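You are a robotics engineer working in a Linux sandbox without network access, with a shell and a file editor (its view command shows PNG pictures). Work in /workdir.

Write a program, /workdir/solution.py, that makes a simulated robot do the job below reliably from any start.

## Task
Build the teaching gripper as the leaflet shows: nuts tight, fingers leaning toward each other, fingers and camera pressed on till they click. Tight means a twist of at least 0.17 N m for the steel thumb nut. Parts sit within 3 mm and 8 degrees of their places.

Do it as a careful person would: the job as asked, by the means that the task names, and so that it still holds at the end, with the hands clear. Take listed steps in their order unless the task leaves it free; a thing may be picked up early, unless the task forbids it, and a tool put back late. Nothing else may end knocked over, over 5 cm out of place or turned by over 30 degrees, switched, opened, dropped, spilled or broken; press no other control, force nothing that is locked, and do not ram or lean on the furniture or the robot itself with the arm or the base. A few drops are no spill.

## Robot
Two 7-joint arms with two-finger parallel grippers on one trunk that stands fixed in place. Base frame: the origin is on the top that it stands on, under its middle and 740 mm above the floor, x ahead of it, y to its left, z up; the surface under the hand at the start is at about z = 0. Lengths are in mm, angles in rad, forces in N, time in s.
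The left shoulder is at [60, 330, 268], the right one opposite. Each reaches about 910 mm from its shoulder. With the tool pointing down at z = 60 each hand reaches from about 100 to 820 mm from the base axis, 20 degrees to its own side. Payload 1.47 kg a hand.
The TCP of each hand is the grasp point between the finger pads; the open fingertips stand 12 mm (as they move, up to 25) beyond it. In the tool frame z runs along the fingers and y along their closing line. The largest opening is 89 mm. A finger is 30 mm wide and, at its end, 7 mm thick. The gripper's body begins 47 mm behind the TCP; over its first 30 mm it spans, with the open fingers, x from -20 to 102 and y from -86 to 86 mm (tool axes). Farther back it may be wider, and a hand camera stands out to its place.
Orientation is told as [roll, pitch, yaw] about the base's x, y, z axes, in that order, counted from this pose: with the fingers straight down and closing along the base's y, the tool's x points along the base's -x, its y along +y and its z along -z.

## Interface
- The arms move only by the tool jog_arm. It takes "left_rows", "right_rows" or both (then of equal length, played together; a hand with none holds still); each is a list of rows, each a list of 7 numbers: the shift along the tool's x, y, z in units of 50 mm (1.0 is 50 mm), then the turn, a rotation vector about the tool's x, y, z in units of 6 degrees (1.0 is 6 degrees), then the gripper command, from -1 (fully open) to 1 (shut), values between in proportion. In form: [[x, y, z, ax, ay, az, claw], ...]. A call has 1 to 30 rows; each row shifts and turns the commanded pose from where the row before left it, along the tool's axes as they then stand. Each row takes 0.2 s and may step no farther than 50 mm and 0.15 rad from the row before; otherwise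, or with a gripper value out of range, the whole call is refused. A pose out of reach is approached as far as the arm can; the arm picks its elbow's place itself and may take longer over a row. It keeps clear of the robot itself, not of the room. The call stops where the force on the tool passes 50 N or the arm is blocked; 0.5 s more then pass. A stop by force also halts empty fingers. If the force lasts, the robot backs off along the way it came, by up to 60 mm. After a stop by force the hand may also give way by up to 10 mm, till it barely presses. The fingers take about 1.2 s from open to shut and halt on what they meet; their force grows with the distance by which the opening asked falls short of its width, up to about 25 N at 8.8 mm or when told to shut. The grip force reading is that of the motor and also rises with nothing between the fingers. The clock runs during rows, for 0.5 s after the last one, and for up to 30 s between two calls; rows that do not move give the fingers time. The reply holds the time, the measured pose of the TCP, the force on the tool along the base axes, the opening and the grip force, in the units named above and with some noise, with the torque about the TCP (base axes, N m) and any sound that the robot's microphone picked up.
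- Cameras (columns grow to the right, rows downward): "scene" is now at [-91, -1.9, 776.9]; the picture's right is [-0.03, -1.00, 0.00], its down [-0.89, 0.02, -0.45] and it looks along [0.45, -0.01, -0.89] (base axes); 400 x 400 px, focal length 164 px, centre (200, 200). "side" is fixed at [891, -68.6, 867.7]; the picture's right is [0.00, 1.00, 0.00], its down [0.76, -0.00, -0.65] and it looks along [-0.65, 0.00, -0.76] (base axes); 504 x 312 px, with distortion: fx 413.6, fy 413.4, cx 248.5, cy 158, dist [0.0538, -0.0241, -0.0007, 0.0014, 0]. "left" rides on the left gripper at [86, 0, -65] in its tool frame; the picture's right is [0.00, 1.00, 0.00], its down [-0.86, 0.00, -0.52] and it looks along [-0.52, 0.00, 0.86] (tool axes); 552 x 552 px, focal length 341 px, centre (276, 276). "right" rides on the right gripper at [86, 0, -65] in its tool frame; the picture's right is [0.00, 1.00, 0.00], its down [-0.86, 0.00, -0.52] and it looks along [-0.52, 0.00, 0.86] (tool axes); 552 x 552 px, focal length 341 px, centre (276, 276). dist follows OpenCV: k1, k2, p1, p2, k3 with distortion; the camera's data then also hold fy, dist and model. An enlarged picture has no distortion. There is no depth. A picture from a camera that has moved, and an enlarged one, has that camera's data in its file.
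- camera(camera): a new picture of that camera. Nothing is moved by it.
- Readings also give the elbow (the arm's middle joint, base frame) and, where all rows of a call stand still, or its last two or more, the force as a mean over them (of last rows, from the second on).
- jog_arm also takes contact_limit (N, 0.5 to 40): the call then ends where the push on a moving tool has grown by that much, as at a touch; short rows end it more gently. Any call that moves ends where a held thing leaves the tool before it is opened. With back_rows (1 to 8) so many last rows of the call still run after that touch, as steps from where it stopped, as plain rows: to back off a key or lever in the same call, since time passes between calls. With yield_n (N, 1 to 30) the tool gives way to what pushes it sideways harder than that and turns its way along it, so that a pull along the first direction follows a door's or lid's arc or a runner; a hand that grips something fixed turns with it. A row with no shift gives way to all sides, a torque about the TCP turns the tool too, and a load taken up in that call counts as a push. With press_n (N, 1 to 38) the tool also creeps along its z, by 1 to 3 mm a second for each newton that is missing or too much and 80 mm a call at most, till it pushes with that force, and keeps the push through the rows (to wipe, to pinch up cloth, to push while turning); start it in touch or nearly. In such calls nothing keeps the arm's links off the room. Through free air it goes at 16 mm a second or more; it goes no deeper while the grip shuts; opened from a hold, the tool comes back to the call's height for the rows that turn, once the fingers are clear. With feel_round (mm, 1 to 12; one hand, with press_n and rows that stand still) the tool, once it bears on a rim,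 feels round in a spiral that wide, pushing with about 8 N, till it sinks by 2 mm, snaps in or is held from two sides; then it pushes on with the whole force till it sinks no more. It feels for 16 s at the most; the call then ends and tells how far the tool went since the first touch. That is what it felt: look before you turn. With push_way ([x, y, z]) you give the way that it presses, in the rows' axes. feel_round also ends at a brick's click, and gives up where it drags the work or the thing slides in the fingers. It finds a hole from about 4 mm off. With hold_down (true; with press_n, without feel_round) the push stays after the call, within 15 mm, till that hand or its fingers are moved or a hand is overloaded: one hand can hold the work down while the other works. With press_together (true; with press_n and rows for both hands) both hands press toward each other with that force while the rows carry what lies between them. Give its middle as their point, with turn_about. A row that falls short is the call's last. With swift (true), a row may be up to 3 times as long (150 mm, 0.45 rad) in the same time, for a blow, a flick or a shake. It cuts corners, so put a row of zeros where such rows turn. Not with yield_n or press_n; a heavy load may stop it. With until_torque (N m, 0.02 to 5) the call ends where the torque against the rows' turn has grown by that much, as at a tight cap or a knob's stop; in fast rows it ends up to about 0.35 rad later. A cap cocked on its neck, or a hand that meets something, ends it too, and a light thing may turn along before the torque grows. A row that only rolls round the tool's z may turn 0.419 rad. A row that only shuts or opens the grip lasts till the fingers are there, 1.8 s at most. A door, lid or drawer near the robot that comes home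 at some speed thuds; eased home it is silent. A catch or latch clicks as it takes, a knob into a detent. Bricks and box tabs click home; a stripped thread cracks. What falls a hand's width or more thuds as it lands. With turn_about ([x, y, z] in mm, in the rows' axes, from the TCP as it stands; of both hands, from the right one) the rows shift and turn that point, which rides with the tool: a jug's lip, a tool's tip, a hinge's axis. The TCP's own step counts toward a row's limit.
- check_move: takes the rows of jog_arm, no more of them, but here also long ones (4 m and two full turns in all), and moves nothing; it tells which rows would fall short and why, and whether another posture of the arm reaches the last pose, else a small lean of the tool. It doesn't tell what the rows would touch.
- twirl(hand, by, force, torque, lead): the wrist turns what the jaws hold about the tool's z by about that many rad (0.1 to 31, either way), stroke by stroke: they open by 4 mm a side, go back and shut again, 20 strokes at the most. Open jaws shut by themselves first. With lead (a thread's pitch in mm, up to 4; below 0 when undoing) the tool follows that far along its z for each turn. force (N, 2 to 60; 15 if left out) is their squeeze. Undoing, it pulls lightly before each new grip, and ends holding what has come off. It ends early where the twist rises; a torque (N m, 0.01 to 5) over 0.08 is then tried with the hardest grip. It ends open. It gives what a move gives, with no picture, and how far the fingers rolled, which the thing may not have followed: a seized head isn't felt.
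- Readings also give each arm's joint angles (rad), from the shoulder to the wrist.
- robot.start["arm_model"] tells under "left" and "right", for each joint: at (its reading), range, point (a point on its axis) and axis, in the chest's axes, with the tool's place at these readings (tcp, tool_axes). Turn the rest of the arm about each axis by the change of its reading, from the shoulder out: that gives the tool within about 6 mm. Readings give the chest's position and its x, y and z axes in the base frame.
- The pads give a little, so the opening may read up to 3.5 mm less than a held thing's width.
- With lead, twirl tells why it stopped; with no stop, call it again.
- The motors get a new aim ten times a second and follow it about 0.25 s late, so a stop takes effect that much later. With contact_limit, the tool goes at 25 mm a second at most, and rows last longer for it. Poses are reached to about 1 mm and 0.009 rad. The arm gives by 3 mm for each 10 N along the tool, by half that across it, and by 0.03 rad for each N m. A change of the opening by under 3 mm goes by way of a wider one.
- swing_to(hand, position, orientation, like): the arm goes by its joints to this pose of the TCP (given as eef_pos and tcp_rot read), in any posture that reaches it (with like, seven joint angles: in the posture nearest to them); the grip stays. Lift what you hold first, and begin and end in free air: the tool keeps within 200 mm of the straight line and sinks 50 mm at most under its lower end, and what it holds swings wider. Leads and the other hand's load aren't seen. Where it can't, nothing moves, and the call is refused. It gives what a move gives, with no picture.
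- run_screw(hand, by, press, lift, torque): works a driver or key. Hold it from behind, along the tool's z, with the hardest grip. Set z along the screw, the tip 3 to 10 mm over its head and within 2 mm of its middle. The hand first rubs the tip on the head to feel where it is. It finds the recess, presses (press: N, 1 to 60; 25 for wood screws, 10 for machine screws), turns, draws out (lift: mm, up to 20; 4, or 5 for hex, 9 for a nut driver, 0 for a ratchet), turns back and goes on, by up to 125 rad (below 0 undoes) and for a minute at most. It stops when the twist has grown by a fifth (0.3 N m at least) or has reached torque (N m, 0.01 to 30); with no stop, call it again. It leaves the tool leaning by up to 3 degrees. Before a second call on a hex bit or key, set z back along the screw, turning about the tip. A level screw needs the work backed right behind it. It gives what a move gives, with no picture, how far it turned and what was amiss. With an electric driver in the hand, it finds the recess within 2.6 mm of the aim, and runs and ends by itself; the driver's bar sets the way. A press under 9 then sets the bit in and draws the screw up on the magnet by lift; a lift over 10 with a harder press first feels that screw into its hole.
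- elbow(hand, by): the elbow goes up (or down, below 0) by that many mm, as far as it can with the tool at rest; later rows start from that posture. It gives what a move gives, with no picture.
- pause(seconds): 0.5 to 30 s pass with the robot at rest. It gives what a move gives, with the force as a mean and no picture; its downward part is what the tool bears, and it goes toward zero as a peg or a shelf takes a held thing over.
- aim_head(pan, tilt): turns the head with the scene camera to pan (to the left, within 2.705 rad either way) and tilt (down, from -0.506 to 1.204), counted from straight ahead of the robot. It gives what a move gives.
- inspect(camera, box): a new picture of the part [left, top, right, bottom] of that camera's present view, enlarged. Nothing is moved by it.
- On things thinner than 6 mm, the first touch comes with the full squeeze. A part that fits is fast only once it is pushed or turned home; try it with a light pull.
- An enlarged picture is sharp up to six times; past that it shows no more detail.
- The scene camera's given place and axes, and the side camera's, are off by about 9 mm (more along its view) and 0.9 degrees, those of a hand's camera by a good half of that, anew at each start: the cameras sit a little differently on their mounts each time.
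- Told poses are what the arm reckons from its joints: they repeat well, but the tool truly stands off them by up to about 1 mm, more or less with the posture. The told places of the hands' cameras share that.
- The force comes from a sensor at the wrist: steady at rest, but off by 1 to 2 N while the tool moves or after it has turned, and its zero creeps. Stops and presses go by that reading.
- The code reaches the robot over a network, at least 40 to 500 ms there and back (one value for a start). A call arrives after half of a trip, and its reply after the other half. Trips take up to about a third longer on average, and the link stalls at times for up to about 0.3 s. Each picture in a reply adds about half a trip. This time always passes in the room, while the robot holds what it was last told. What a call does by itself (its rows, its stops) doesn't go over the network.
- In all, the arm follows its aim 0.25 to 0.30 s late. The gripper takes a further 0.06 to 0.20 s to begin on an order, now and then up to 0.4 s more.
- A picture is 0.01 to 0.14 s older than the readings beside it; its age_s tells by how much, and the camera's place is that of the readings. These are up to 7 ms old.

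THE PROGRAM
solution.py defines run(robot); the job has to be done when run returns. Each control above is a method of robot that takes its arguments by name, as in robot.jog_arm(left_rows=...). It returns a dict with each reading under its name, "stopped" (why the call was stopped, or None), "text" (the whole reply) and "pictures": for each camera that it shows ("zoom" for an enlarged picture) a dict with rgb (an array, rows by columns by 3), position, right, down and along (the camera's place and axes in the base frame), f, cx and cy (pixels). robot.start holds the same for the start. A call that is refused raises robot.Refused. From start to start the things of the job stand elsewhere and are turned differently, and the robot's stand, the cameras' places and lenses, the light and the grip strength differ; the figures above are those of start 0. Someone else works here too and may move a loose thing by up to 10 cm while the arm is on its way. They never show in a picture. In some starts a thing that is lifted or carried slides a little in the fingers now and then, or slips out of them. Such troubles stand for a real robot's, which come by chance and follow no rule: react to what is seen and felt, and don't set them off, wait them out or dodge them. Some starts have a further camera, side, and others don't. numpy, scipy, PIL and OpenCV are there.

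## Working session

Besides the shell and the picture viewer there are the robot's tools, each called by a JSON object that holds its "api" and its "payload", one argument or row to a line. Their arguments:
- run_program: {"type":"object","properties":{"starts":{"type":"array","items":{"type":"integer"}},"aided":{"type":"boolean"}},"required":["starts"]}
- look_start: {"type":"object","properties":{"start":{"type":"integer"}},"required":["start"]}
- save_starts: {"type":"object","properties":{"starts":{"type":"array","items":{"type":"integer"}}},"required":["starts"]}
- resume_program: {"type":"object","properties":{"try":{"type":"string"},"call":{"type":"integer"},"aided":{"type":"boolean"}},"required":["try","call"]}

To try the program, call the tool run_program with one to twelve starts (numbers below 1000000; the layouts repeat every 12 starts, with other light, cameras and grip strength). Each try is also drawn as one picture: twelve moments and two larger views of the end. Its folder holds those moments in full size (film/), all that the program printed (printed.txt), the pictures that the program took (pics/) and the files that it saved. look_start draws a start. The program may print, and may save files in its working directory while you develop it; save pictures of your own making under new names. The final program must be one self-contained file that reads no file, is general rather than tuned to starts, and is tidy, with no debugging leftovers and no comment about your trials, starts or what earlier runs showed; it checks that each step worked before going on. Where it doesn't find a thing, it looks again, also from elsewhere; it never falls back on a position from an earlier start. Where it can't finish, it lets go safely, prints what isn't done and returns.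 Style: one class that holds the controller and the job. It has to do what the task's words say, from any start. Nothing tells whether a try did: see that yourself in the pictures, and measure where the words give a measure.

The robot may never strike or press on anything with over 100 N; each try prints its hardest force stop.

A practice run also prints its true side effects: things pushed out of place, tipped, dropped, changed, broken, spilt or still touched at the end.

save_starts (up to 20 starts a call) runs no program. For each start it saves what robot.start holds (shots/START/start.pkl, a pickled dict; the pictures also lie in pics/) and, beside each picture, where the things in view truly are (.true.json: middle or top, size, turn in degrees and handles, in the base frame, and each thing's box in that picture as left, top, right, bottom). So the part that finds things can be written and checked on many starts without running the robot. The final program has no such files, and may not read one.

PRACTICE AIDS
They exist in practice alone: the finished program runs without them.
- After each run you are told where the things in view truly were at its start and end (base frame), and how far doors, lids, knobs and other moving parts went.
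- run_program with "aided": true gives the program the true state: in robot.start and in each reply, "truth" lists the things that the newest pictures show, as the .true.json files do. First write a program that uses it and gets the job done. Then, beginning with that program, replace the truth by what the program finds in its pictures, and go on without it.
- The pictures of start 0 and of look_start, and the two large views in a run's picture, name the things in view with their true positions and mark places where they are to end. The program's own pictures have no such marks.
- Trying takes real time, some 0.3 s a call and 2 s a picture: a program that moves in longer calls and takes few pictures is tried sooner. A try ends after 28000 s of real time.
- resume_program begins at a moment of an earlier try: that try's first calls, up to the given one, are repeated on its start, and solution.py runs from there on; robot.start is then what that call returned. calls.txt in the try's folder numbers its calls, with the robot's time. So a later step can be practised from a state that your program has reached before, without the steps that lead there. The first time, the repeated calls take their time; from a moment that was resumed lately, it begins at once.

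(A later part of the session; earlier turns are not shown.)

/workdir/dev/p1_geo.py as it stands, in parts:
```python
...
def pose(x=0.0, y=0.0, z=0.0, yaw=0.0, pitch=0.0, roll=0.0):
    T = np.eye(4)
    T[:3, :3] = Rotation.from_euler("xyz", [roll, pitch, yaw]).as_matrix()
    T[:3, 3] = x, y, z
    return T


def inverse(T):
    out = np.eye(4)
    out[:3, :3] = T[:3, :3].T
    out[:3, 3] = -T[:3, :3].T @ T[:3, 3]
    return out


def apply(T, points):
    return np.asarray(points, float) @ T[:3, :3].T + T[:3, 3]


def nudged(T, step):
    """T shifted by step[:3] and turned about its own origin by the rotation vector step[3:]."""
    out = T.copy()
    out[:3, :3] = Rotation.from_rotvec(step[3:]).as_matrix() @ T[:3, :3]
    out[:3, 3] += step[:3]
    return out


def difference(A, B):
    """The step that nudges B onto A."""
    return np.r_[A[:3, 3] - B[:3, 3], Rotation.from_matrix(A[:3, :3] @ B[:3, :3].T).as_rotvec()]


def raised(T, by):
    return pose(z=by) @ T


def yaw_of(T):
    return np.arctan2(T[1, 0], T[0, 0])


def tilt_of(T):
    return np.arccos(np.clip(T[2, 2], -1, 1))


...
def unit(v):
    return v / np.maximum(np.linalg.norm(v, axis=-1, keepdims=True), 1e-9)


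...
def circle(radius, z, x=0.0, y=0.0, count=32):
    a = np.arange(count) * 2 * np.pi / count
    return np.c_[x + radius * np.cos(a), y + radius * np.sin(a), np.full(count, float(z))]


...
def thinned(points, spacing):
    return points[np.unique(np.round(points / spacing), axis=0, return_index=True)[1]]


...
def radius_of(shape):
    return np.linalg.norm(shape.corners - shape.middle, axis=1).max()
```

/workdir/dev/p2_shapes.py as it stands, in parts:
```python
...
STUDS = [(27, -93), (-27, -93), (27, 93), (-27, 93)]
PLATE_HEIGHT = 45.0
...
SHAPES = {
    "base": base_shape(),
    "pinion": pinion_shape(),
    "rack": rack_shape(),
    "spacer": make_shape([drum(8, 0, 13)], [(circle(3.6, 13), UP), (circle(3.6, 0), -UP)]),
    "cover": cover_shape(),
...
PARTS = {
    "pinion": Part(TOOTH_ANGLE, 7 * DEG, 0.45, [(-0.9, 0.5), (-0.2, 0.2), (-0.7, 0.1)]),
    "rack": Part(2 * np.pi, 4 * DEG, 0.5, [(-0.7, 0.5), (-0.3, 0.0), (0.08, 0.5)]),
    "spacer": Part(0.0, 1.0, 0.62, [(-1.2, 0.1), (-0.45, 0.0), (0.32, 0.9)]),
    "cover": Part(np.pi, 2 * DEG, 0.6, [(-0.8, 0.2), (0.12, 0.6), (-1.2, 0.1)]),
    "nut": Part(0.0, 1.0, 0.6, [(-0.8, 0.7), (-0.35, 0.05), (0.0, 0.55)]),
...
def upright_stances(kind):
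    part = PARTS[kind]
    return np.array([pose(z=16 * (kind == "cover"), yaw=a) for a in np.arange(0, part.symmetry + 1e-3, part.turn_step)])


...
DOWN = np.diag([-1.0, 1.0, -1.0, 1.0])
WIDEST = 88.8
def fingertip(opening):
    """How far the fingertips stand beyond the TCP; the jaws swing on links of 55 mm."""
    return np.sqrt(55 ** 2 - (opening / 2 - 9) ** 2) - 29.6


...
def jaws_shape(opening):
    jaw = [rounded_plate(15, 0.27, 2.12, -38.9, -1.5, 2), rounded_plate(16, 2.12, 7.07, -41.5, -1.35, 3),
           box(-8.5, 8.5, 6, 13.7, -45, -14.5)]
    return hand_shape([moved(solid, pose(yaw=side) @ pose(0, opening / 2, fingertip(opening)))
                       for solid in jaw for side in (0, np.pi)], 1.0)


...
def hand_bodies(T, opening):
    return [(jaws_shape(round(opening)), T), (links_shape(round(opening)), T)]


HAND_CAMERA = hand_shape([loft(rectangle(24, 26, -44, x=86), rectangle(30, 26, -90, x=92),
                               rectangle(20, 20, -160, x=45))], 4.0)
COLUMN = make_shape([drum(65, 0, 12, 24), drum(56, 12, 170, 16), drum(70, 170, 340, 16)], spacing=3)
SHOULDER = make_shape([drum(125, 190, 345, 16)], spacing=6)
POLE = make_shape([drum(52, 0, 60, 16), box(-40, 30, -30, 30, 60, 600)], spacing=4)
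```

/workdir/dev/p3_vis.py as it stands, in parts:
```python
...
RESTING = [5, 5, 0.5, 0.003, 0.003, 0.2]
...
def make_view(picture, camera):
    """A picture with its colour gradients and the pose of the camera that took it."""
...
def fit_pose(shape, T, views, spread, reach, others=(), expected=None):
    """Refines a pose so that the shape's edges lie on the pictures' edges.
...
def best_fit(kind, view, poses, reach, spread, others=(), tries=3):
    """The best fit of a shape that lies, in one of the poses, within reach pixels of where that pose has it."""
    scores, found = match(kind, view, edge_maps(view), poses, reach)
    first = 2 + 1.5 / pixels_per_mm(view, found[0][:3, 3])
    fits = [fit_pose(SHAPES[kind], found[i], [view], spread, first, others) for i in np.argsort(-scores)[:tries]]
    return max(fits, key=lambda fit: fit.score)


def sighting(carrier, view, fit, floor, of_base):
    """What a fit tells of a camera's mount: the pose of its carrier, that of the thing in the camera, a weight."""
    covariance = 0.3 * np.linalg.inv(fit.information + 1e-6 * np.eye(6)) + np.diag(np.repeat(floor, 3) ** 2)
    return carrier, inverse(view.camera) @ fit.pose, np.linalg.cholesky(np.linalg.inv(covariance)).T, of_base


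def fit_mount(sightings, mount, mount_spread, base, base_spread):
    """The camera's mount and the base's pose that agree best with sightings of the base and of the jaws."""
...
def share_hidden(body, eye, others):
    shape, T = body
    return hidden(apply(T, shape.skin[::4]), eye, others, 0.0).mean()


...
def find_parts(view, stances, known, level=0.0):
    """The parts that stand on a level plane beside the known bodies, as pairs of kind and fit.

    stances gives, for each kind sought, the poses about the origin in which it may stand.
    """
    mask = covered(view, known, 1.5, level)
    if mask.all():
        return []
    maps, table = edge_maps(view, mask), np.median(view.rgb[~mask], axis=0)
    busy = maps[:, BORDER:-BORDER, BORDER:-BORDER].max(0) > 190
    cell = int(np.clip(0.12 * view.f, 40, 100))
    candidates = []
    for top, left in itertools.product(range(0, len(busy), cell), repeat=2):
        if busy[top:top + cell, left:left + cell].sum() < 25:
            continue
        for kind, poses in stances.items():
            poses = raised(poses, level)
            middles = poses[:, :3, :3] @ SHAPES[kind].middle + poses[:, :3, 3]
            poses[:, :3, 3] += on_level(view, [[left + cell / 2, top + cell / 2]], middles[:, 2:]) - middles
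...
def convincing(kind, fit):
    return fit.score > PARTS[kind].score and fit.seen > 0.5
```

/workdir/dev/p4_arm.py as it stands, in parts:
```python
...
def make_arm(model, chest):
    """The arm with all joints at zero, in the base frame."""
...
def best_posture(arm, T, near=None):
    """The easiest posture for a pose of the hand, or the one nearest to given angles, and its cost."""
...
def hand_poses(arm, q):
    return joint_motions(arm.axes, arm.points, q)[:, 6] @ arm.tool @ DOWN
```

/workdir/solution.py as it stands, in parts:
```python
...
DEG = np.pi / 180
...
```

```bash
cd /workdir/dev; cat > p5_plan.py <<'EOF'
# ---------------------------------------------------------------- planning grasps

# A grip is a pair of opposite faces: the turns of the hand that close on them, their distance,
# their middle, their half width and half height, and how much worse than the best grip it is.
Grip = namedtuple("Grip", "yaws width middle half cost")
Grasp = namedtuple("Grasp", "pose width opening cost")
Plan = namedtuple("Plan", "cost hand grasp pick place")

ALONG_Y, ALONG_X = (0, np.pi), (np.pi / 2, -np.pi / 2)
GRIPS = {
    "pinion": [Grip((0,), 39.2, (0, 0, 6), (4.5, 4.5), 0)],
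    "rack": [Grip(ALONG_Y, 16, (0, 0, 17), (8, 8), 0), Grip(ALONG_X, 16, (0, 0, 20), (8, 5), 0.6),
             Grip(ALONG_X, 18.9, (-24.55, 45, 6), (10, 4), 3)],
    "spacer": [Grip((0,), 16, (0, 0, 6.5), (1.5, 6.5), 0)],
    "cover": [Grip(ALONG_X[:1], 80, (0, 0, 2.5), (14, 2.5), 0)],
    "nut": [Grip((0,), 24.4, (0, 0, 10), (2, 5.5), 0)],
    "finger": [Grip(ALONG_X, 22, (0, 0, 12), (11, 7), 0), Grip(ALONG_X, 20, (0, 7, 36), (7, 12), 0.8)],
    "tip": [Grip(ALONG_Y[:1], 17, (0, 0, 14), (10, 9), 0), Grip(ALONG_X[:1], 23, (0, 0, 14), (8, 9), 0.2)],
    "camera": [Grip(ALONG_X[:1], 24, (0, 0, 12), (14, 9), 0), Grip(ALONG_Y[:1], 42, (0, 0, 12), (11, 9), 0.2)],
}
FAR = 30.0


def distance(bodies, points):
    """About how near the points come to the bodies, up to FAR; below zero inside them."""
    least = FAR
    for shape, T in bodies:
        local = apply(inverse(T), points)
        local = local[((local > shape.corners.min(0) - least) & (local < shape.corners.max(0) + least)).all(1)]
        for sides in shape.planes if len(local) else ():
            least = min(least, (sides[:, :3] @ local.T + sides[:, 3:]).max(0).min())
        if least < 0:
            break
    return least


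def lowest(shape, T):
    return apply(T, shape.corners)[:, 2].min() - shape.radii.max()


def skin_of(bodies, around=None, reach=0.0):
    points = np.vstack([apply(T, shape.skin) for shape, T in bodies])
    return points if around is None else points[np.linalg.norm(points[:, :2] - around[:2], axis=1) < reach + points[:, 2]]


def hand_clearance(T, opening, points):
    """The room that the hand leaves to the table and the points; its coarser parts need more."""
    jaws, links = hand_bodies(T, opening)
    floor = min(2 * lowest(*jaws) - 2, lowest(*links) - 4, lowest(HAND_CAMERA, T) - 4)
    if floor < 0:
        return floor
    return min(floor, distance([jaws], points), distance([links], points) - 2, distance([(HAND_CAMERA, T)], points) - 4)


@functools.lru_cache(maxsize=None)
def grasps_of(kind):
    """The ways to hold a part, best first, as poses of the hand in the part's frame."""
    grasps = []
    for grip in GRIPS[kind]:
        face = np.array(list(itertools.product(np.linspace(-1, 1, 7), [0], np.linspace(-1, 1, 9))))
        face *= grip.half[0], 0, grip.half[1]
        for pitch, aside, depth in itertools.product(np.r_[-180:180:15, -22, 22], (0, 4, -4, 8, -8, 12, -12),
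                                                     (1.5, 4, 7, 10)):
            T = pose(pitch=pitch * DEG) @ pose(aside, 0, -depth)
            x, _, z = apply(inverse(T), face).T
            share = ((np.abs(x) < 14.1) & (z > 1.9)).mean()
            cost = grip.cost + 3 * (1 - share) ** 2 + 0.06 * abs(aside) + 0.03 * (10 - depth)
            grasps += [Grasp(pose(*grip.middle, yaw) @ T @ pose(z=fingertip(grip.width)), grip.width,
                             min(grip.width + slack, WIDEST), cost + extra)
                       for yaw in grip.yaws for slack, extra in ((10, 0), (5, 0.7)) if share > 0.3]
    return sorted(grasps, key=lambda grasp: grasp.cost)


def symmetries(kind):
    step = PARTS[kind].symmetry or 15 * DEG
    return np.array([pose(yaw=a) for a in np.arange(0, 2 * np.pi - 1e-3, step)])


def best_hold(arm, kind, grasp, stances, bodies, points, limit):
    """The cheapest of the part's poses to hold it at with this grasp: the cost, below the limit, and the hand's pose."""
    best = np.inf, None
    holds = stances @ grasp.pose
    fitting = (holds[:, 2, 2] > np.cos(62 * DEG)) & (np.abs(holds[:, 2, 1]) < 0.45)
    for stance, T in zip(stances[fitting], holds[fitting]):
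        cost = 1.5 * tilt_of(T) + 3 * abs(T[2, 1])
        if cost >= limit:
            continue
        room = hand_clearance(T, grasp.opening, points)
        cost += 0.2 * max(5 - room, 0) ** 2 + 0.02 * max(15 - room, 0)
        if room < 0.6 or cost >= limit or distance(hand_bodies(T, grasp.width)[:1], points) < 0.6:
            continue
        cost += best_posture(arm, T)[1]
        if cost < limit:
            cost += 2 * share_hidden((SHAPES[kind], stance), apply(T, [-86, 0, 100]), bodies)
        if cost < limit:
            limit, best = cost, (cost, T)
    return best


def plan_move(arms, kind, start, goals, bodies, limit=14.0):
    """The cheapest way for one of the arms to take a part from its pose to one of the goals, or None."""
    starts = start @ symmetries(kind)
    goals = np.vstack([goal @ symmetries(kind) for goal in goals])
    near_start, near_goal = (skin_of(bodies, T[0, :3, 3], 110) for T in (starts, goals))
    plan = None
    for grasp, (hand, arm) in itertools.product(grasps_of(kind), arms.items()):
        cost = grasp.cost + np.linalg.norm(start[:2, 3] - arm.points[0, :2]) / 400
        if cost >= limit:
            continue
        pick_cost, pick = best_hold(arm, kind, grasp, starts, bodies, near_start, limit - cost)
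        if pick is None or distance(hand_bodies(grasp.pose, grasp.opening), SHAPES[kind].skin) < 1:
            continue
        place_cost, place = best_hold(arm, kind, grasp, goals, bodies, near_goal, limit - cost - pick_cost)
        if place is not None:
            plan = Plan(cost + pick_cost + place_cost, hand, grasp, pick, place)
            limit = plan.cost - 0.5
    return plan


def way_out(body, T, width, points):
    """The level shift that frees a grasped part from under or beside other things before it is lifted."""
    shape, stance = body
    back = T[:3, 2]

    def room(shift):
        slide = [pose(*(shift * share + 2 * UP)) for share in (0.3, 0.6, 1)]
        lift = [pose(*(shift + 2 * UP + back * height)) for height in range(0, 61, 5)]
        return min([distance([(shape, step @ stance)], points) for step in lift]
                   + [distance([(shape, step @ stance)], points) + 2 for step in slide]
                   + [hand_clearance(step @ T, width, points) + 2 for step in slide])

    best = np.zeros(3)
    for length in (4, 8, 14, 22, 35):
        if room(best) > 2.5:
            break
        best = max([best, *circle(length, 0, count=12)], key=room)
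    return best


EOF
cat > p6_job.py <<'EOF'
# ---------------------------------------------------------------- the job

Thing = namedtuple("Thing", "kind pose")

# A step puts a part at a seat, given in the frame of the base or of an earlier step's part;
# entry is how high above the seat the part first meets its support.
Step = namedtuple("Step", "name kind support seat entry")
STEPS = [
    Step("pinion", "pinion", "base", pose(), 12.5),
    Step("rack 1", "rack", "base", pose(y=-50), 12),
    Step("rack 2", "rack", "base", pose(y=50, yaw=np.pi), 12),
    *[Step(f"spacer {n}", "spacer", "base", pose(x, y), 30.3) for n, (x, y) in enumerate(STUDS, 1)],
    Step("cover", "cover", "base", pose(z=13), 27),
    *[Step(f"nut {n}", "nut", "base", pose(x, y, 18), 12.3) for n, (x, y) in enumerate(STUDS, 1)],
    *[Step(f"finger {n}", "finger", f"rack {n}", pose(z=25), 15) for n in (1, 2)],
    *[Step(f"tip {n}", "tip", f"finger {n}", pose(0, 13, 50), 18) for n in (1, 2)],
    Step("camera", "camera", "base", pose(72.1), 8),
]
SIDES = {"left": 1, "right": -1}


def camera_pose(picture):
    T = pose(*picture["position"])
    T[:3, :3] = Rotation.from_matrix(np.c_[picture["right"], picture["down"], picture["along"]]).as_matrix()
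    return T


def body_of(thing):
    return SHAPES[thing.kind], thing.pose


def middle_of(thing):
    return apply(thing.pose, SHAPES[thing.kind].middle)


class Builder:
    """Controls the robot and builds the teaching gripper, with one hand at work at a time."""

    def __init__(self, robot):
        self.robot = robot
        self.state = dict(robot.start)
        chest = pose(*self.state["chest position"])
        chest[:3, :3] = np.transpose(self.state["chest axes"])
        self.arms = {hand: make_arm(self.state["arm_model"][hand], chest) for hand in SIDES}
        self.mounts = {hand: inverse(self.told(hand)) @ camera_pose(self.state["pictures"][hand]) for hand in SIDES}
        self.mounts["scene"] = np.eye(4)
        self.lenses = dict(self.state["pictures"])
        self.hand = "left"
        self.aim = self.told()
        self.claws = dict.fromkeys(SIDES, -1.0)
        self.furniture = [(POLE, pose())] + [(COLUMN, pose(*arm.points[0, :2])) for arm in self.arms.values()]
        self.bases = {}     # the base's pose as each arm reckons it
        self.built = {}     # the parts in their seats, by step, in the base's frame
        self.loose = []
        self.held = None    # the part in the working hand, in that hand's frame

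    # ------------------------------------------------------------ what is where

    def told(self, hand=None):
        hand = hand or self.hand
        roll, pitch, yaw = self.state[f"{hand}_tcp_rot"]
        return pose(*self.state[f"{hand}_eef_pos"], yaw, pitch, roll)

    def opening(self):
        return self.state[f"{self.hand}_opening"]

    def joints(self):
        return np.array(self.state[f"{self.hand}_joint angles"])

    def assembly(self):
        if not self.bases:
            return {}
        base = self.bases[self.hand]
        return {"base": Thing("base", base), **{name: Thing(kind, base @ T) for name, (kind, T) in self.built.items()}}

    def bodies(self, but=None):
        """All that stands about, but for one loose thing or one named part of the assembly."""
        things = [thing for name, thing in self.assembly().items() if name != but]
        return self.furniture + [body_of(thing) for thing in things + self.loose if thing is not but]

    def own_bodies(self):
        T = self.told()
        return hand_bodies(T, self.opening()) + ([(SHAPES[self.held.kind], T @ self.held.pose)] if self.held else [])

    def seat(self, step):
        return self.assembly()[step.support].pose @ step.seat

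    # ------------------------------------------------------------ moving

    def call(self, control, **arguments):
        reply = getattr(self.robot, control)(**arguments)
        self.state.update(reply)
        return reply

    def play(self, rows, **options):
        rows = [[*map(float, row), self.claws[self.hand]] for row in rows]
        return self.call("jog_arm", **{f"{self.hand}_rows": rows}, **options)

    def jog(self, *goals, step=20.0, **options):
        """Moves the hand in straight lines through the goals; tells whether nothing stopped it."""
        rows, T = [], self.aim
        for goal in goals:
            move = difference(goal, T)
            count = int(max(np.linalg.norm(move[:3]) / step, np.linalg.norm(move[3:]) / 0.1)) + 1
            for _ in range(count):
                axes = (T @ DOWN)[:3, :3]
                rows.append(np.r_[move[:3] @ axes / 50, move[3:] @ axes / (6 * DEG)] / count)
                T = nudged(T, move / count)
        rows.append(np.zeros(6))
        for first in range(0, len(rows), 30):
            if self.play(rows[first:first + 30], **options)["stopped"]:
                self.aim = self.told()
                return False
        self.aim = T
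        return True

    def settle(self, goal):
        """Brings the hand exactly to the goal, from above, since the joints do not follow very small steps."""
        aim = goal
        self.jog(aim, step=6)
        for _ in range(3):
            error = difference(goal, self.told())
            if np.linalg.norm(error[:2]) < 0.25 and np.linalg.norm(error[3:]) < 0.005:
                break
            aim = nudged(aim, error)
            self.jog(raised(aim, 4), aim, step=4)

    def set_opening(self, opening):
        self.claws[self.hand] = float(np.clip(1 - 2 * opening / WIDEST, -1, 1))
        return self.play(np.zeros((3, 6)))

    def path_is_clear(self, first, last, points):
        """Whether the hand and its load keep clear while the joints go straight from one posture to another."""
        path = hand_poses(self.arms[self.hand], np.linspace(first, last, 3 + int(14 * np.abs(last - first).max())))
        for T in path:
            near = points[points[:, 2] > T[2, 3] - 150]
            room = hand_clearance(T, self.opening(), near)
            if self.held:
                load = SHAPES[self.held.kind], T @ self.held.pose
                room = min(room, lowest(*load), distance([load], near))
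            if room < 14:
                return False
        return True

    def swing(self, goal, posture):
        try:
            reply = self.call("swing_to", hand=self.hand, position=goal[:3, 3].tolist(), like=posture.tolist(),
                              orientation=Rotation.from_matrix(goal[:3, :3]).as_euler("xyz").tolist())
        except self.robot.Refused:
            return False
        self.aim = self.told() if reply["stopped"] else goal
        return not reply["stopped"]

    def travel(self, goal, toward=None):
        """Takes the hand over all obstacles to the goal, in a posture that suits the pose it goes toward next."""
        arm, points = self.arms[self.hand], skin_of(self.bodies())
        wanted = best_posture(arm, goal if toward is None else toward)[0]
        low = min(self.aim[2, 3], goal[2, 3])
        for height in np.arange(low, max(low + 1, 420), 20) if wanted is not None else ():
            start, end = (raised(T, max(height - T[2, 3], 0)) for T in (self.aim, goal))
            first, last = best_posture(arm, start, self.joints())[0], best_posture(arm, end, wanted)[0]
            if first is None or last is None or not self.path_is_clear(first, last, points):
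                continue
            if start[2, 3] > self.aim[2, 3] + 1 and not self.jog(start):
                return False
            if self.swing(end, last):
                if end[2, 3] > goal[2, 3] + 1 and not self.jog(goal):
                    return False
                return np.linalg.norm(difference(goal, self.told())[:3]) < 6
        return False

    def park(self):
        shoulder, side = self.arms[self.hand].points[0], SIDES[self.hand]
        rest = pose(shoulder[0] + 110, shoulder[1] + 330 * side, 330, 130 * DEG * side)
        return np.linalg.norm(rest[:3, 3] - self.aim[:3, 3]) < 20 or self.travel(rest)

    def use(self, hand):
        if hand != self.hand:
            self.park()
            self.hand = hand
            self.aim = self.told()

    # ------------------------------------------------------------ looking

    def look(self, camera=None, at=None, size=0.0):
        """A view from the head's or the working hand's camera: all of it, or a field of this size about a point."""
        camera = camera or self.hand
        lens = self.lenses[camera]
        T = (camera_pose(lens) if camera == "scene" else self.told()) @ self.mounts[camera]
        if at is None:
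            return make_view(self.robot.camera(camera=camera)["pictures"][camera], T)
        local, side = apply(inverse(T), at), len(lens["rgb"])
        width = int(np.clip(size * lens["f"] / local[2], side / 6, side))
        corner = np.array([lens["cx"], lens["cy"]]) + lens["f"] * local[:2] / local[2] - width / 2
        left, top = (int(value) for value in np.clip(corner, 0, side - width))
        reply = self.robot.inspect(camera=camera, box=[left, top, left + width, top + width])
        return make_view(reply["pictures"]["zoom"], T)

    def looking_at(self, point, reach, yaw, pitch):
        """The hand's pose that has the point this far before its camera, clear above the jaws in the picture."""
        T = pose(yaw=yaw, pitch=pitch)
        T[:3, 3] = point - apply(T @ self.mounts[self.hand], reach * unit(np.array([0, -0.18, 1])))
        return T

    def find_base(self):
        """The head camera's view that shows the base, and the base's fit in it."""
        for x, y in ((450, 30), (300, 0), (350, 250), (350, -250)):
            view = self.look("scene", np.array([x, y, 50]), 780)
            poses = [pose(x - 60, y, PLATE_HEIGHT, a * DEG) for a in range(-180, 180, 4)]
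            fit = best_fit("base", view, poses, 110, [20, 20, 20, 0.005, 0.005, 0.1])
            if fit.score > 0.6:
                return view, fit
        return None, None

    def find_leaflet(self, view):
        poses = [pose(x, y, 0, a * DEG) for a in range(-24, 25, 3) for x in range(400, 601, 66)
                 for y in range(-240, 241, 80)]
        rough = best_fit("leaflet", view, poses, 30, [30, 30, 2, 0.001, 0.005, 0.1]).pose
        fits = [fit_pose(SHAPES["leaflet"], rough @ pose(x, yaw=a * DEG), [view], [30, 30, 2, 0.001, 0.005, 0.1], 3)
                for x in (-12, -6, 0, 6) for a in (-1, 0, 1)]
        return max(fits, key=lambda fit: fit.score)

    def calibrate(self):
        """Measures the working hand's camera mount and the base's pose; gives the views used, or None."""
        hand, sightings, shots = self.hand, [], []
        rough = pose(*self.bases[hand][:2, 3], PLATE_HEIGHT, yaw_of(self.bases[hand]))
        solve = functools.partial(fit_mount, sightings, self.mounts[hand], [6, 0.012], rough, [50, 50, 1, 0.002, 0.002, 1])
        for yaw, pitch in ((200, 21), (110, 0), (20, 21), (65, 30), (155, 10), (245, 10)):
            if len(shots) == 3:
                break
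            if not self.travel(self.looking_at(self.bases[hand][:3, 3], 240, SIDES[hand] * yaw * DEG, pitch * DEG)):
                continue
            view = self.look()
            poses = [self.bases[hand] @ pose(z=z, yaw=a * DEG) for a in range(-4, 5, 2) for z in range(-12, 13, 6)]
            fit = best_fit("base", view, poses, 70, [10, 10, 10, 0.03, 0.03, 0.05], self.own_bodies())
            if fit.score > 0.62:
                sightings.append(sighting(self.told(), view, fit, [0.2, 0.0015], True))
                shots.append((self.told(), view))
                self.mounts[hand], self.bases[hand] = solve()
        if len(shots) < 2:
            return None
        for T, view in shots:
            view = view._replace(camera=T @ self.mounts[hand])
            fit = fit_pose(jaws_shape(round(self.opening(), 1)), T, [view], [1, 1, 1.5, 0.003, 0.003, 0.003], 1.5,
                           hand_bodies(T, WIDEST)[1:])
            if fit.score > 0.5:
                sightings.append(sighting(T, view, fit, [0.1, 0.003], False))
        self.mounts[hand], self.bases[hand] = solve()
        return [(view._replace(camera=T @ self.mounts[hand]), hand_bodies(T, WIDEST)) for T, view in shots]

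    def prepare(self):
        """Clears the head's view, finds the base and the leaflet, measures the cameras and finds the parts."""
        self.use("right")
        self.park()
        self.call("aim_head", pan=0.0, tilt=1.1)
        self.lenses["scene"] = self.robot.camera(camera="scene")["pictures"]["scene"]
        view, fit = self.find_base()
        if fit is None:
            return False
        self.bases = dict.fromkeys(SIDES, pose(*fit.pose[:2, 3], PLATE_HEIGHT, yaw_of(fit.pose)))
        self.furniture.append((SHAPES["leaflet"], self.find_leaflet(view).pose))
        shots = []
        for hand in ("right", "left"):
            self.use(hand)
            taken = self.calibrate()
            if taken is None:
                return False
            shots += taken
            if hand == "right":
                self.mounts["scene"] = fit_mount([sighting(view.camera, view, fit, [1, 0.002], True)], np.eye(4),
                                                 [12, 0.016], self.bases[hand], np.repeat([0.1, 0.001], 3))[0]
                view = view._replace(camera=view.camera @ self.mounts["scene"])
                self.furniture[-1] = SHAPES["leaflet"], self.find_leaflet(view).pose
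                self.survey()
        for view, jaws in shots[::2]:
            self.review(view, jaws)
        return True

    def survey(self):
        """Looks over the whole table with the head camera."""
        self.park()
        for x, y in itertools.product((190, 430), (260, 0, -260)):
            self.review(self.look("scene", np.array([x, y, 0]), 380), [])

    def review(self, view, jaws, doubted=None):
        """Brings the loose things up to date with a view: moves, drops and adds them."""
        fixed = self.furniture + [body_of(thing) for thing in self.assembly().values()] + jaws
        shoulders = [(SHOULDER, pose(*arm.points[0, :2])) for arm in self.arms.values()]
        kept, eye = [], view.camera[:3, 3]
        for thing in self.loose:
            fit = fit_pose(*body_of(thing), [view], RESTING, 3, self.bodies(but=thing) + jaws)
            plain = (fit.seen > 0.7 and unit(eye - middle_of(thing))[2] > 0.65
                     and share_hidden(body_of(thing), eye, shoulders) < 0.1)
            if not plain and thing is not doubted:
                kept.append(thing)
            elif convincing(thing.kind, fit) and thing is not doubted:
                kept.append(Thing(thing.kind, fit.pose))
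        kinds = {step.kind for step in STEPS if step.name not in self.built}
        found = find_parts(view, {kind: upright_stances(kind) for kind in kinds}, fixed + list(map(body_of, kept)))
        self.loose = kept + [Thing(kind, fit.pose) for kind, fit in found]

    def nearest(self, kind, point, reach=np.inf):
        things = [thing for thing in self.loose if thing.kind == kind and np.linalg.norm(middle_of(thing) - point) < reach]
        return min(things, key=lambda thing: np.linalg.norm(middle_of(thing) - point), default=None)

    def viewpoints(self, thing, toward):
        """Poses of the working hand from which its camera sees a thing well, best first."""
        arm, bodies = self.arms[self.hand], self.bodies(but=thing)
        points, wanted = skin_of(bodies, middle_of(thing), 200), best_posture(arm, toward)[0]
        options = []
        for turn, pitch in itertools.product(range(0, 360, 30), (-10, 5, 20)):
            T = self.looking_at(middle_of(thing), 200 + radius_of(SHAPES[thing.kind]), yaw_of(toward) + turn * DEG,
                                pitch * DEG)
            q, cost = best_posture(arm, T)
            if q is not None and hand_clearance(T, WIDEST, points) > 15:
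                unseen = share_hidden(body_of(thing), (T @ self.mounts[self.hand])[:3, 3], bodies)
                options.append((cost + 15 * unseen + 0.5 * np.abs(q - wanted).max() + 0.02 * abs(pitch - 5), T))
        return [T for _, T in sorted(options, key=lambda option: option[0])]

    def search(self, kind):
        """Looks for a kind of part from the head and then from one place after another with the hands."""
        self.survey()
        x, y = self.bases[self.hand][:2, 3]
        for hand, side in SIDES.items():
            for target, yaw, pitch in (((190, 350 * side), 180, -10), ((x + 60, y + 70 * side), 200, 5),
                                       ((230, 150 * side), 110, 21), ((420, 250 * side), 60, 21),
                                       ((330, 480 * side), 150, 21)):
                if any(thing.kind == kind for thing in self.loose):
                    return True
                self.use(hand)
                if self.travel(self.looking_at(np.r_[target, 0], 330, side * yaw * DEG, pitch * DEG)):
                    self.review(self.look(), self.own_bodies())
        return any(thing.kind == kind for thing in self.loose)

    # ------------------------------------------------------------ taking parts

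    def free_spot(self, thing, hand):
        """The nearest place on the table with room all round for this thing and the hand."""
        points = thinned(skin_of(self.bodies(but=thing))[:, :2], 8)
        spots = np.array(list(itertools.product(range(150, 481, 15), range(-480, 481, 15))), float)
        reach = np.linalg.norm(spots - self.arms[hand].points[0, :2], axis=1)
        spots = spots[(reach > 290) & (reach < 560)]
        room = np.array([np.linalg.norm(points - spot, axis=1).min() for spot in spots])
        shortage = np.maximum(radius_of(SHAPES[thing.kind]) + 55 - room, 0)
        return spots[(np.linalg.norm(spots - middle_of(thing)[:2], axis=1) + 12 * shortage).argmin()]

    def plan(self, thing, step, hands):
        """How to take a thing to its seat, or else to a free spot first; and whether it goes to its seat."""
        bodies = self.bodies(but=thing)
        plan = plan_move({hand: self.arms[hand] for hand in hands}, *thing, [self.seat(step)], bodies)
        if plan:
            return plan, True
        for hand in hands:
            x, y, _ = SHAPES[thing.kind].middle
            goals = [pose(*self.free_spot(thing, hand), 0, a * DEG) @ pose(-x, -y) for a in range(0, 360, 45)]
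            plan = plan_move({hand: self.arms[hand]}, *thing, goals, bodies, plan.cost if plan else 20) or plan
        return plan, False

    def fetch(self, step):
        """Picks up a part for this step; gives the plan by which it is held, or None if it must be tried again."""
        things = [thing for thing in self.loose if thing.kind == step.kind]
        thing = max(things, key=lambda thing: distance([body_of(thing)], skin_of(self.bodies(but=thing))))
        plan, _ = self.plan(thing, step, SIDES)
        if plan is None:
            self.loose = [other for other in self.loose if other is not thing]
            return None
        self.use(plan.hand)
        if not any(self.travel(T) for T in self.viewpoints(thing, plan.pick)[:4]):
            return None
        if self.opening() < plan.grasp.opening - 3:
            self.set_opening(plan.grasp.opening)
        wide = self.look()
        self.review(wide, self.own_bodies(), doubted=thing)
        thing = self.nearest(step.kind, middle_of(thing), 40)
        if thing is None:
            return None
        plan, direct = self.plan(thing, step, [self.hand])
        if plan is None or not self.pick(thing, plan, wide):
            return None
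        if direct:
            return plan
        self.set_down(plan.place)
        return None

    def pick(self, thing, plan, wide):
        shape, bodies, grasp = SHAPES[thing.kind], self.bodies(but=thing), plan.grasp
        in_hand = inverse(plan.pick) @ thing.pose
        back = pose(z=max(55, apply(in_hand, shape.corners)[:, 2].max() + 45))
        if not self.travel(plan.pick @ back, plan.pick):
            return False
        if abs(self.opening() - grasp.opening) > 1:
            self.set_opening(grasp.opening)
        close = self.look(at=middle_of(thing), size=2 * radius_of(shape) + 50)
        check = fit_pose(shape, thing.pose, [close], RESTING, 2, bodies + self.own_bodies())
        self.loose = [other for other in self.loose if other is not thing]
        if check.seen > 0.4 and check.score < PARTS[thing.kind].score - 0.15:
            return False
        stance = fit_pose(shape, thing.pose, [close, wide], RESTING, 1, bodies + self.own_bodies()).pose
        goal = nudged(stance @ inverse(in_hand), difference(self.aim, self.told()))
        if not (self.jog(goal @ pose(z=back[2, 3] - 15)) and self.jog(goal, step=5, contact_limit=8)):
            self.jog(goal @ back)
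            return False
        self.set_opening(0)
        if abs(self.opening() + 1 - grasp.width) > 4:
            self.set_opening(grasp.opening)
            self.jog(goal @ back)
            return False
        self.held = Thing(thing.kind, pose(y=in_hand[1, 3]) @ np.diag([1, 0, 1, 1]) @ inverse(self.told()) @ stance)
        self.held.pose[:3, :3] = in_hand[:3, :3]
        shift = way_out((shape, stance), goal, grasp.width, skin_of(bodies, stance[:3, 3], 130))
        free = pose(*(shift + 2 * UP)) @ goal
        if shift.any():
            self.jog(raised(goal, 2), free, step=5)
        self.jog(free @ pose(z=60), step=12)
        return self.still_holds(grasp)

    def still_holds(self, grasp):
        if abs(self.opening() + 1 - grasp.width) > 4:
            self.held = None
        return self.held is not None

    def let_go(self, slack=8):
        self.held = None
        self.set_opening(self.opening() + slack)
        self.jog(self.aim @ pose(z=75), step=15)

    def set_down(self, T):
        """Stands the held part on the table, with the hand at about this pose."""
        if self.travel(raised(T, 40), T):
            self.jog(raised(T, 8))
            self.jog(raised(T, -4), step=1.5, contact_limit=3)
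        self.loose.append(Thing(self.held.kind, T @ self.held.pose))
        self.let_go()

    # ------------------------------------------------------------ fitting parts

    def measure_held(self):
        """Measures how the part sits in the jaws; tells whether it shows there."""
        kind, expected = self.held
        shape = SHAPES[kind]
        view = self.look(at=apply(self.told() @ expected, shape.middle), size=2 * radius_of(shape) + 16)
        view, jaws = view._replace(camera=self.mounts[self.hand]), hand_bodies(np.eye(4), self.opening())
        fit = fit_pose(shape, expected, [view], [0.7, 0.3, 0.4, 0.005, 0.02, 0.01], 1.5, jaws)
        self.held = Thing(kind, fit.pose)
        return fit.score > 0.3

    def measure_support(self, step):
        """The pose of the step's seat as the working hand sees it from where it stands."""
        support = self.assembly()[step.support]
        on_base = step.support == "base"
        view = self.look(at=self.seat(step)[:3, 3], size=max(110, 3 * radius_of(SHAPES[step.kind])) if on_base else 70)
        spread = [0.6, 0.6, 0.4, 0.002, 0.002, 0.002] if on_base else [0.8, 1.5, 0.4, 0.005, 0.005, 0.01]
        fit = fit_pose(*body_of(support), [view], spread, 1.5, self.bodies(but=step.support) + self.own_bodies())
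        return (fit.pose if fit.score > 0.3 else support.pose) @ step.seat

    def place(self, step, plan):
        """Brings the held part over its seat, lines it up by sight and fits it."""
        turn = inverse(self.seat(step)) @ plan.place @ inverse(plan.pick)
        turn = min(symmetries(step.kind), key=lambda S: np.linalg.norm(
            difference(self.seat(step) @ S @ inverse(self.held.pose), plan.place)[3:]))
        if not (self.travel(raised(plan.place, step.entry + 18), plan.place) and self.still_holds(plan.grasp)):
            return False
        self.measure_held()
        seat = self.measure_support(step)
        goal = seat @ turn @ inverse(self.held.pose)
        self.settle(raised(goal, step.entry + 3))
        return self.insert(step, goal, plan)


EOF
python - <<'EOF'
p='/workdir/dev/p3_vis.py'; s=open(p).read()
s=s.replace("cell = int(np.clip(0.12 * view.f, 40, 100))","cell = int(np.clip(view.f * min(0.14, 48 / view.camera[2, 3]), 40, 140))").replace("and fit.seen > 0.5","and fit.seen > 0.65")
open(p,'w').write(s)
EOF
```

```text
(no output)
```

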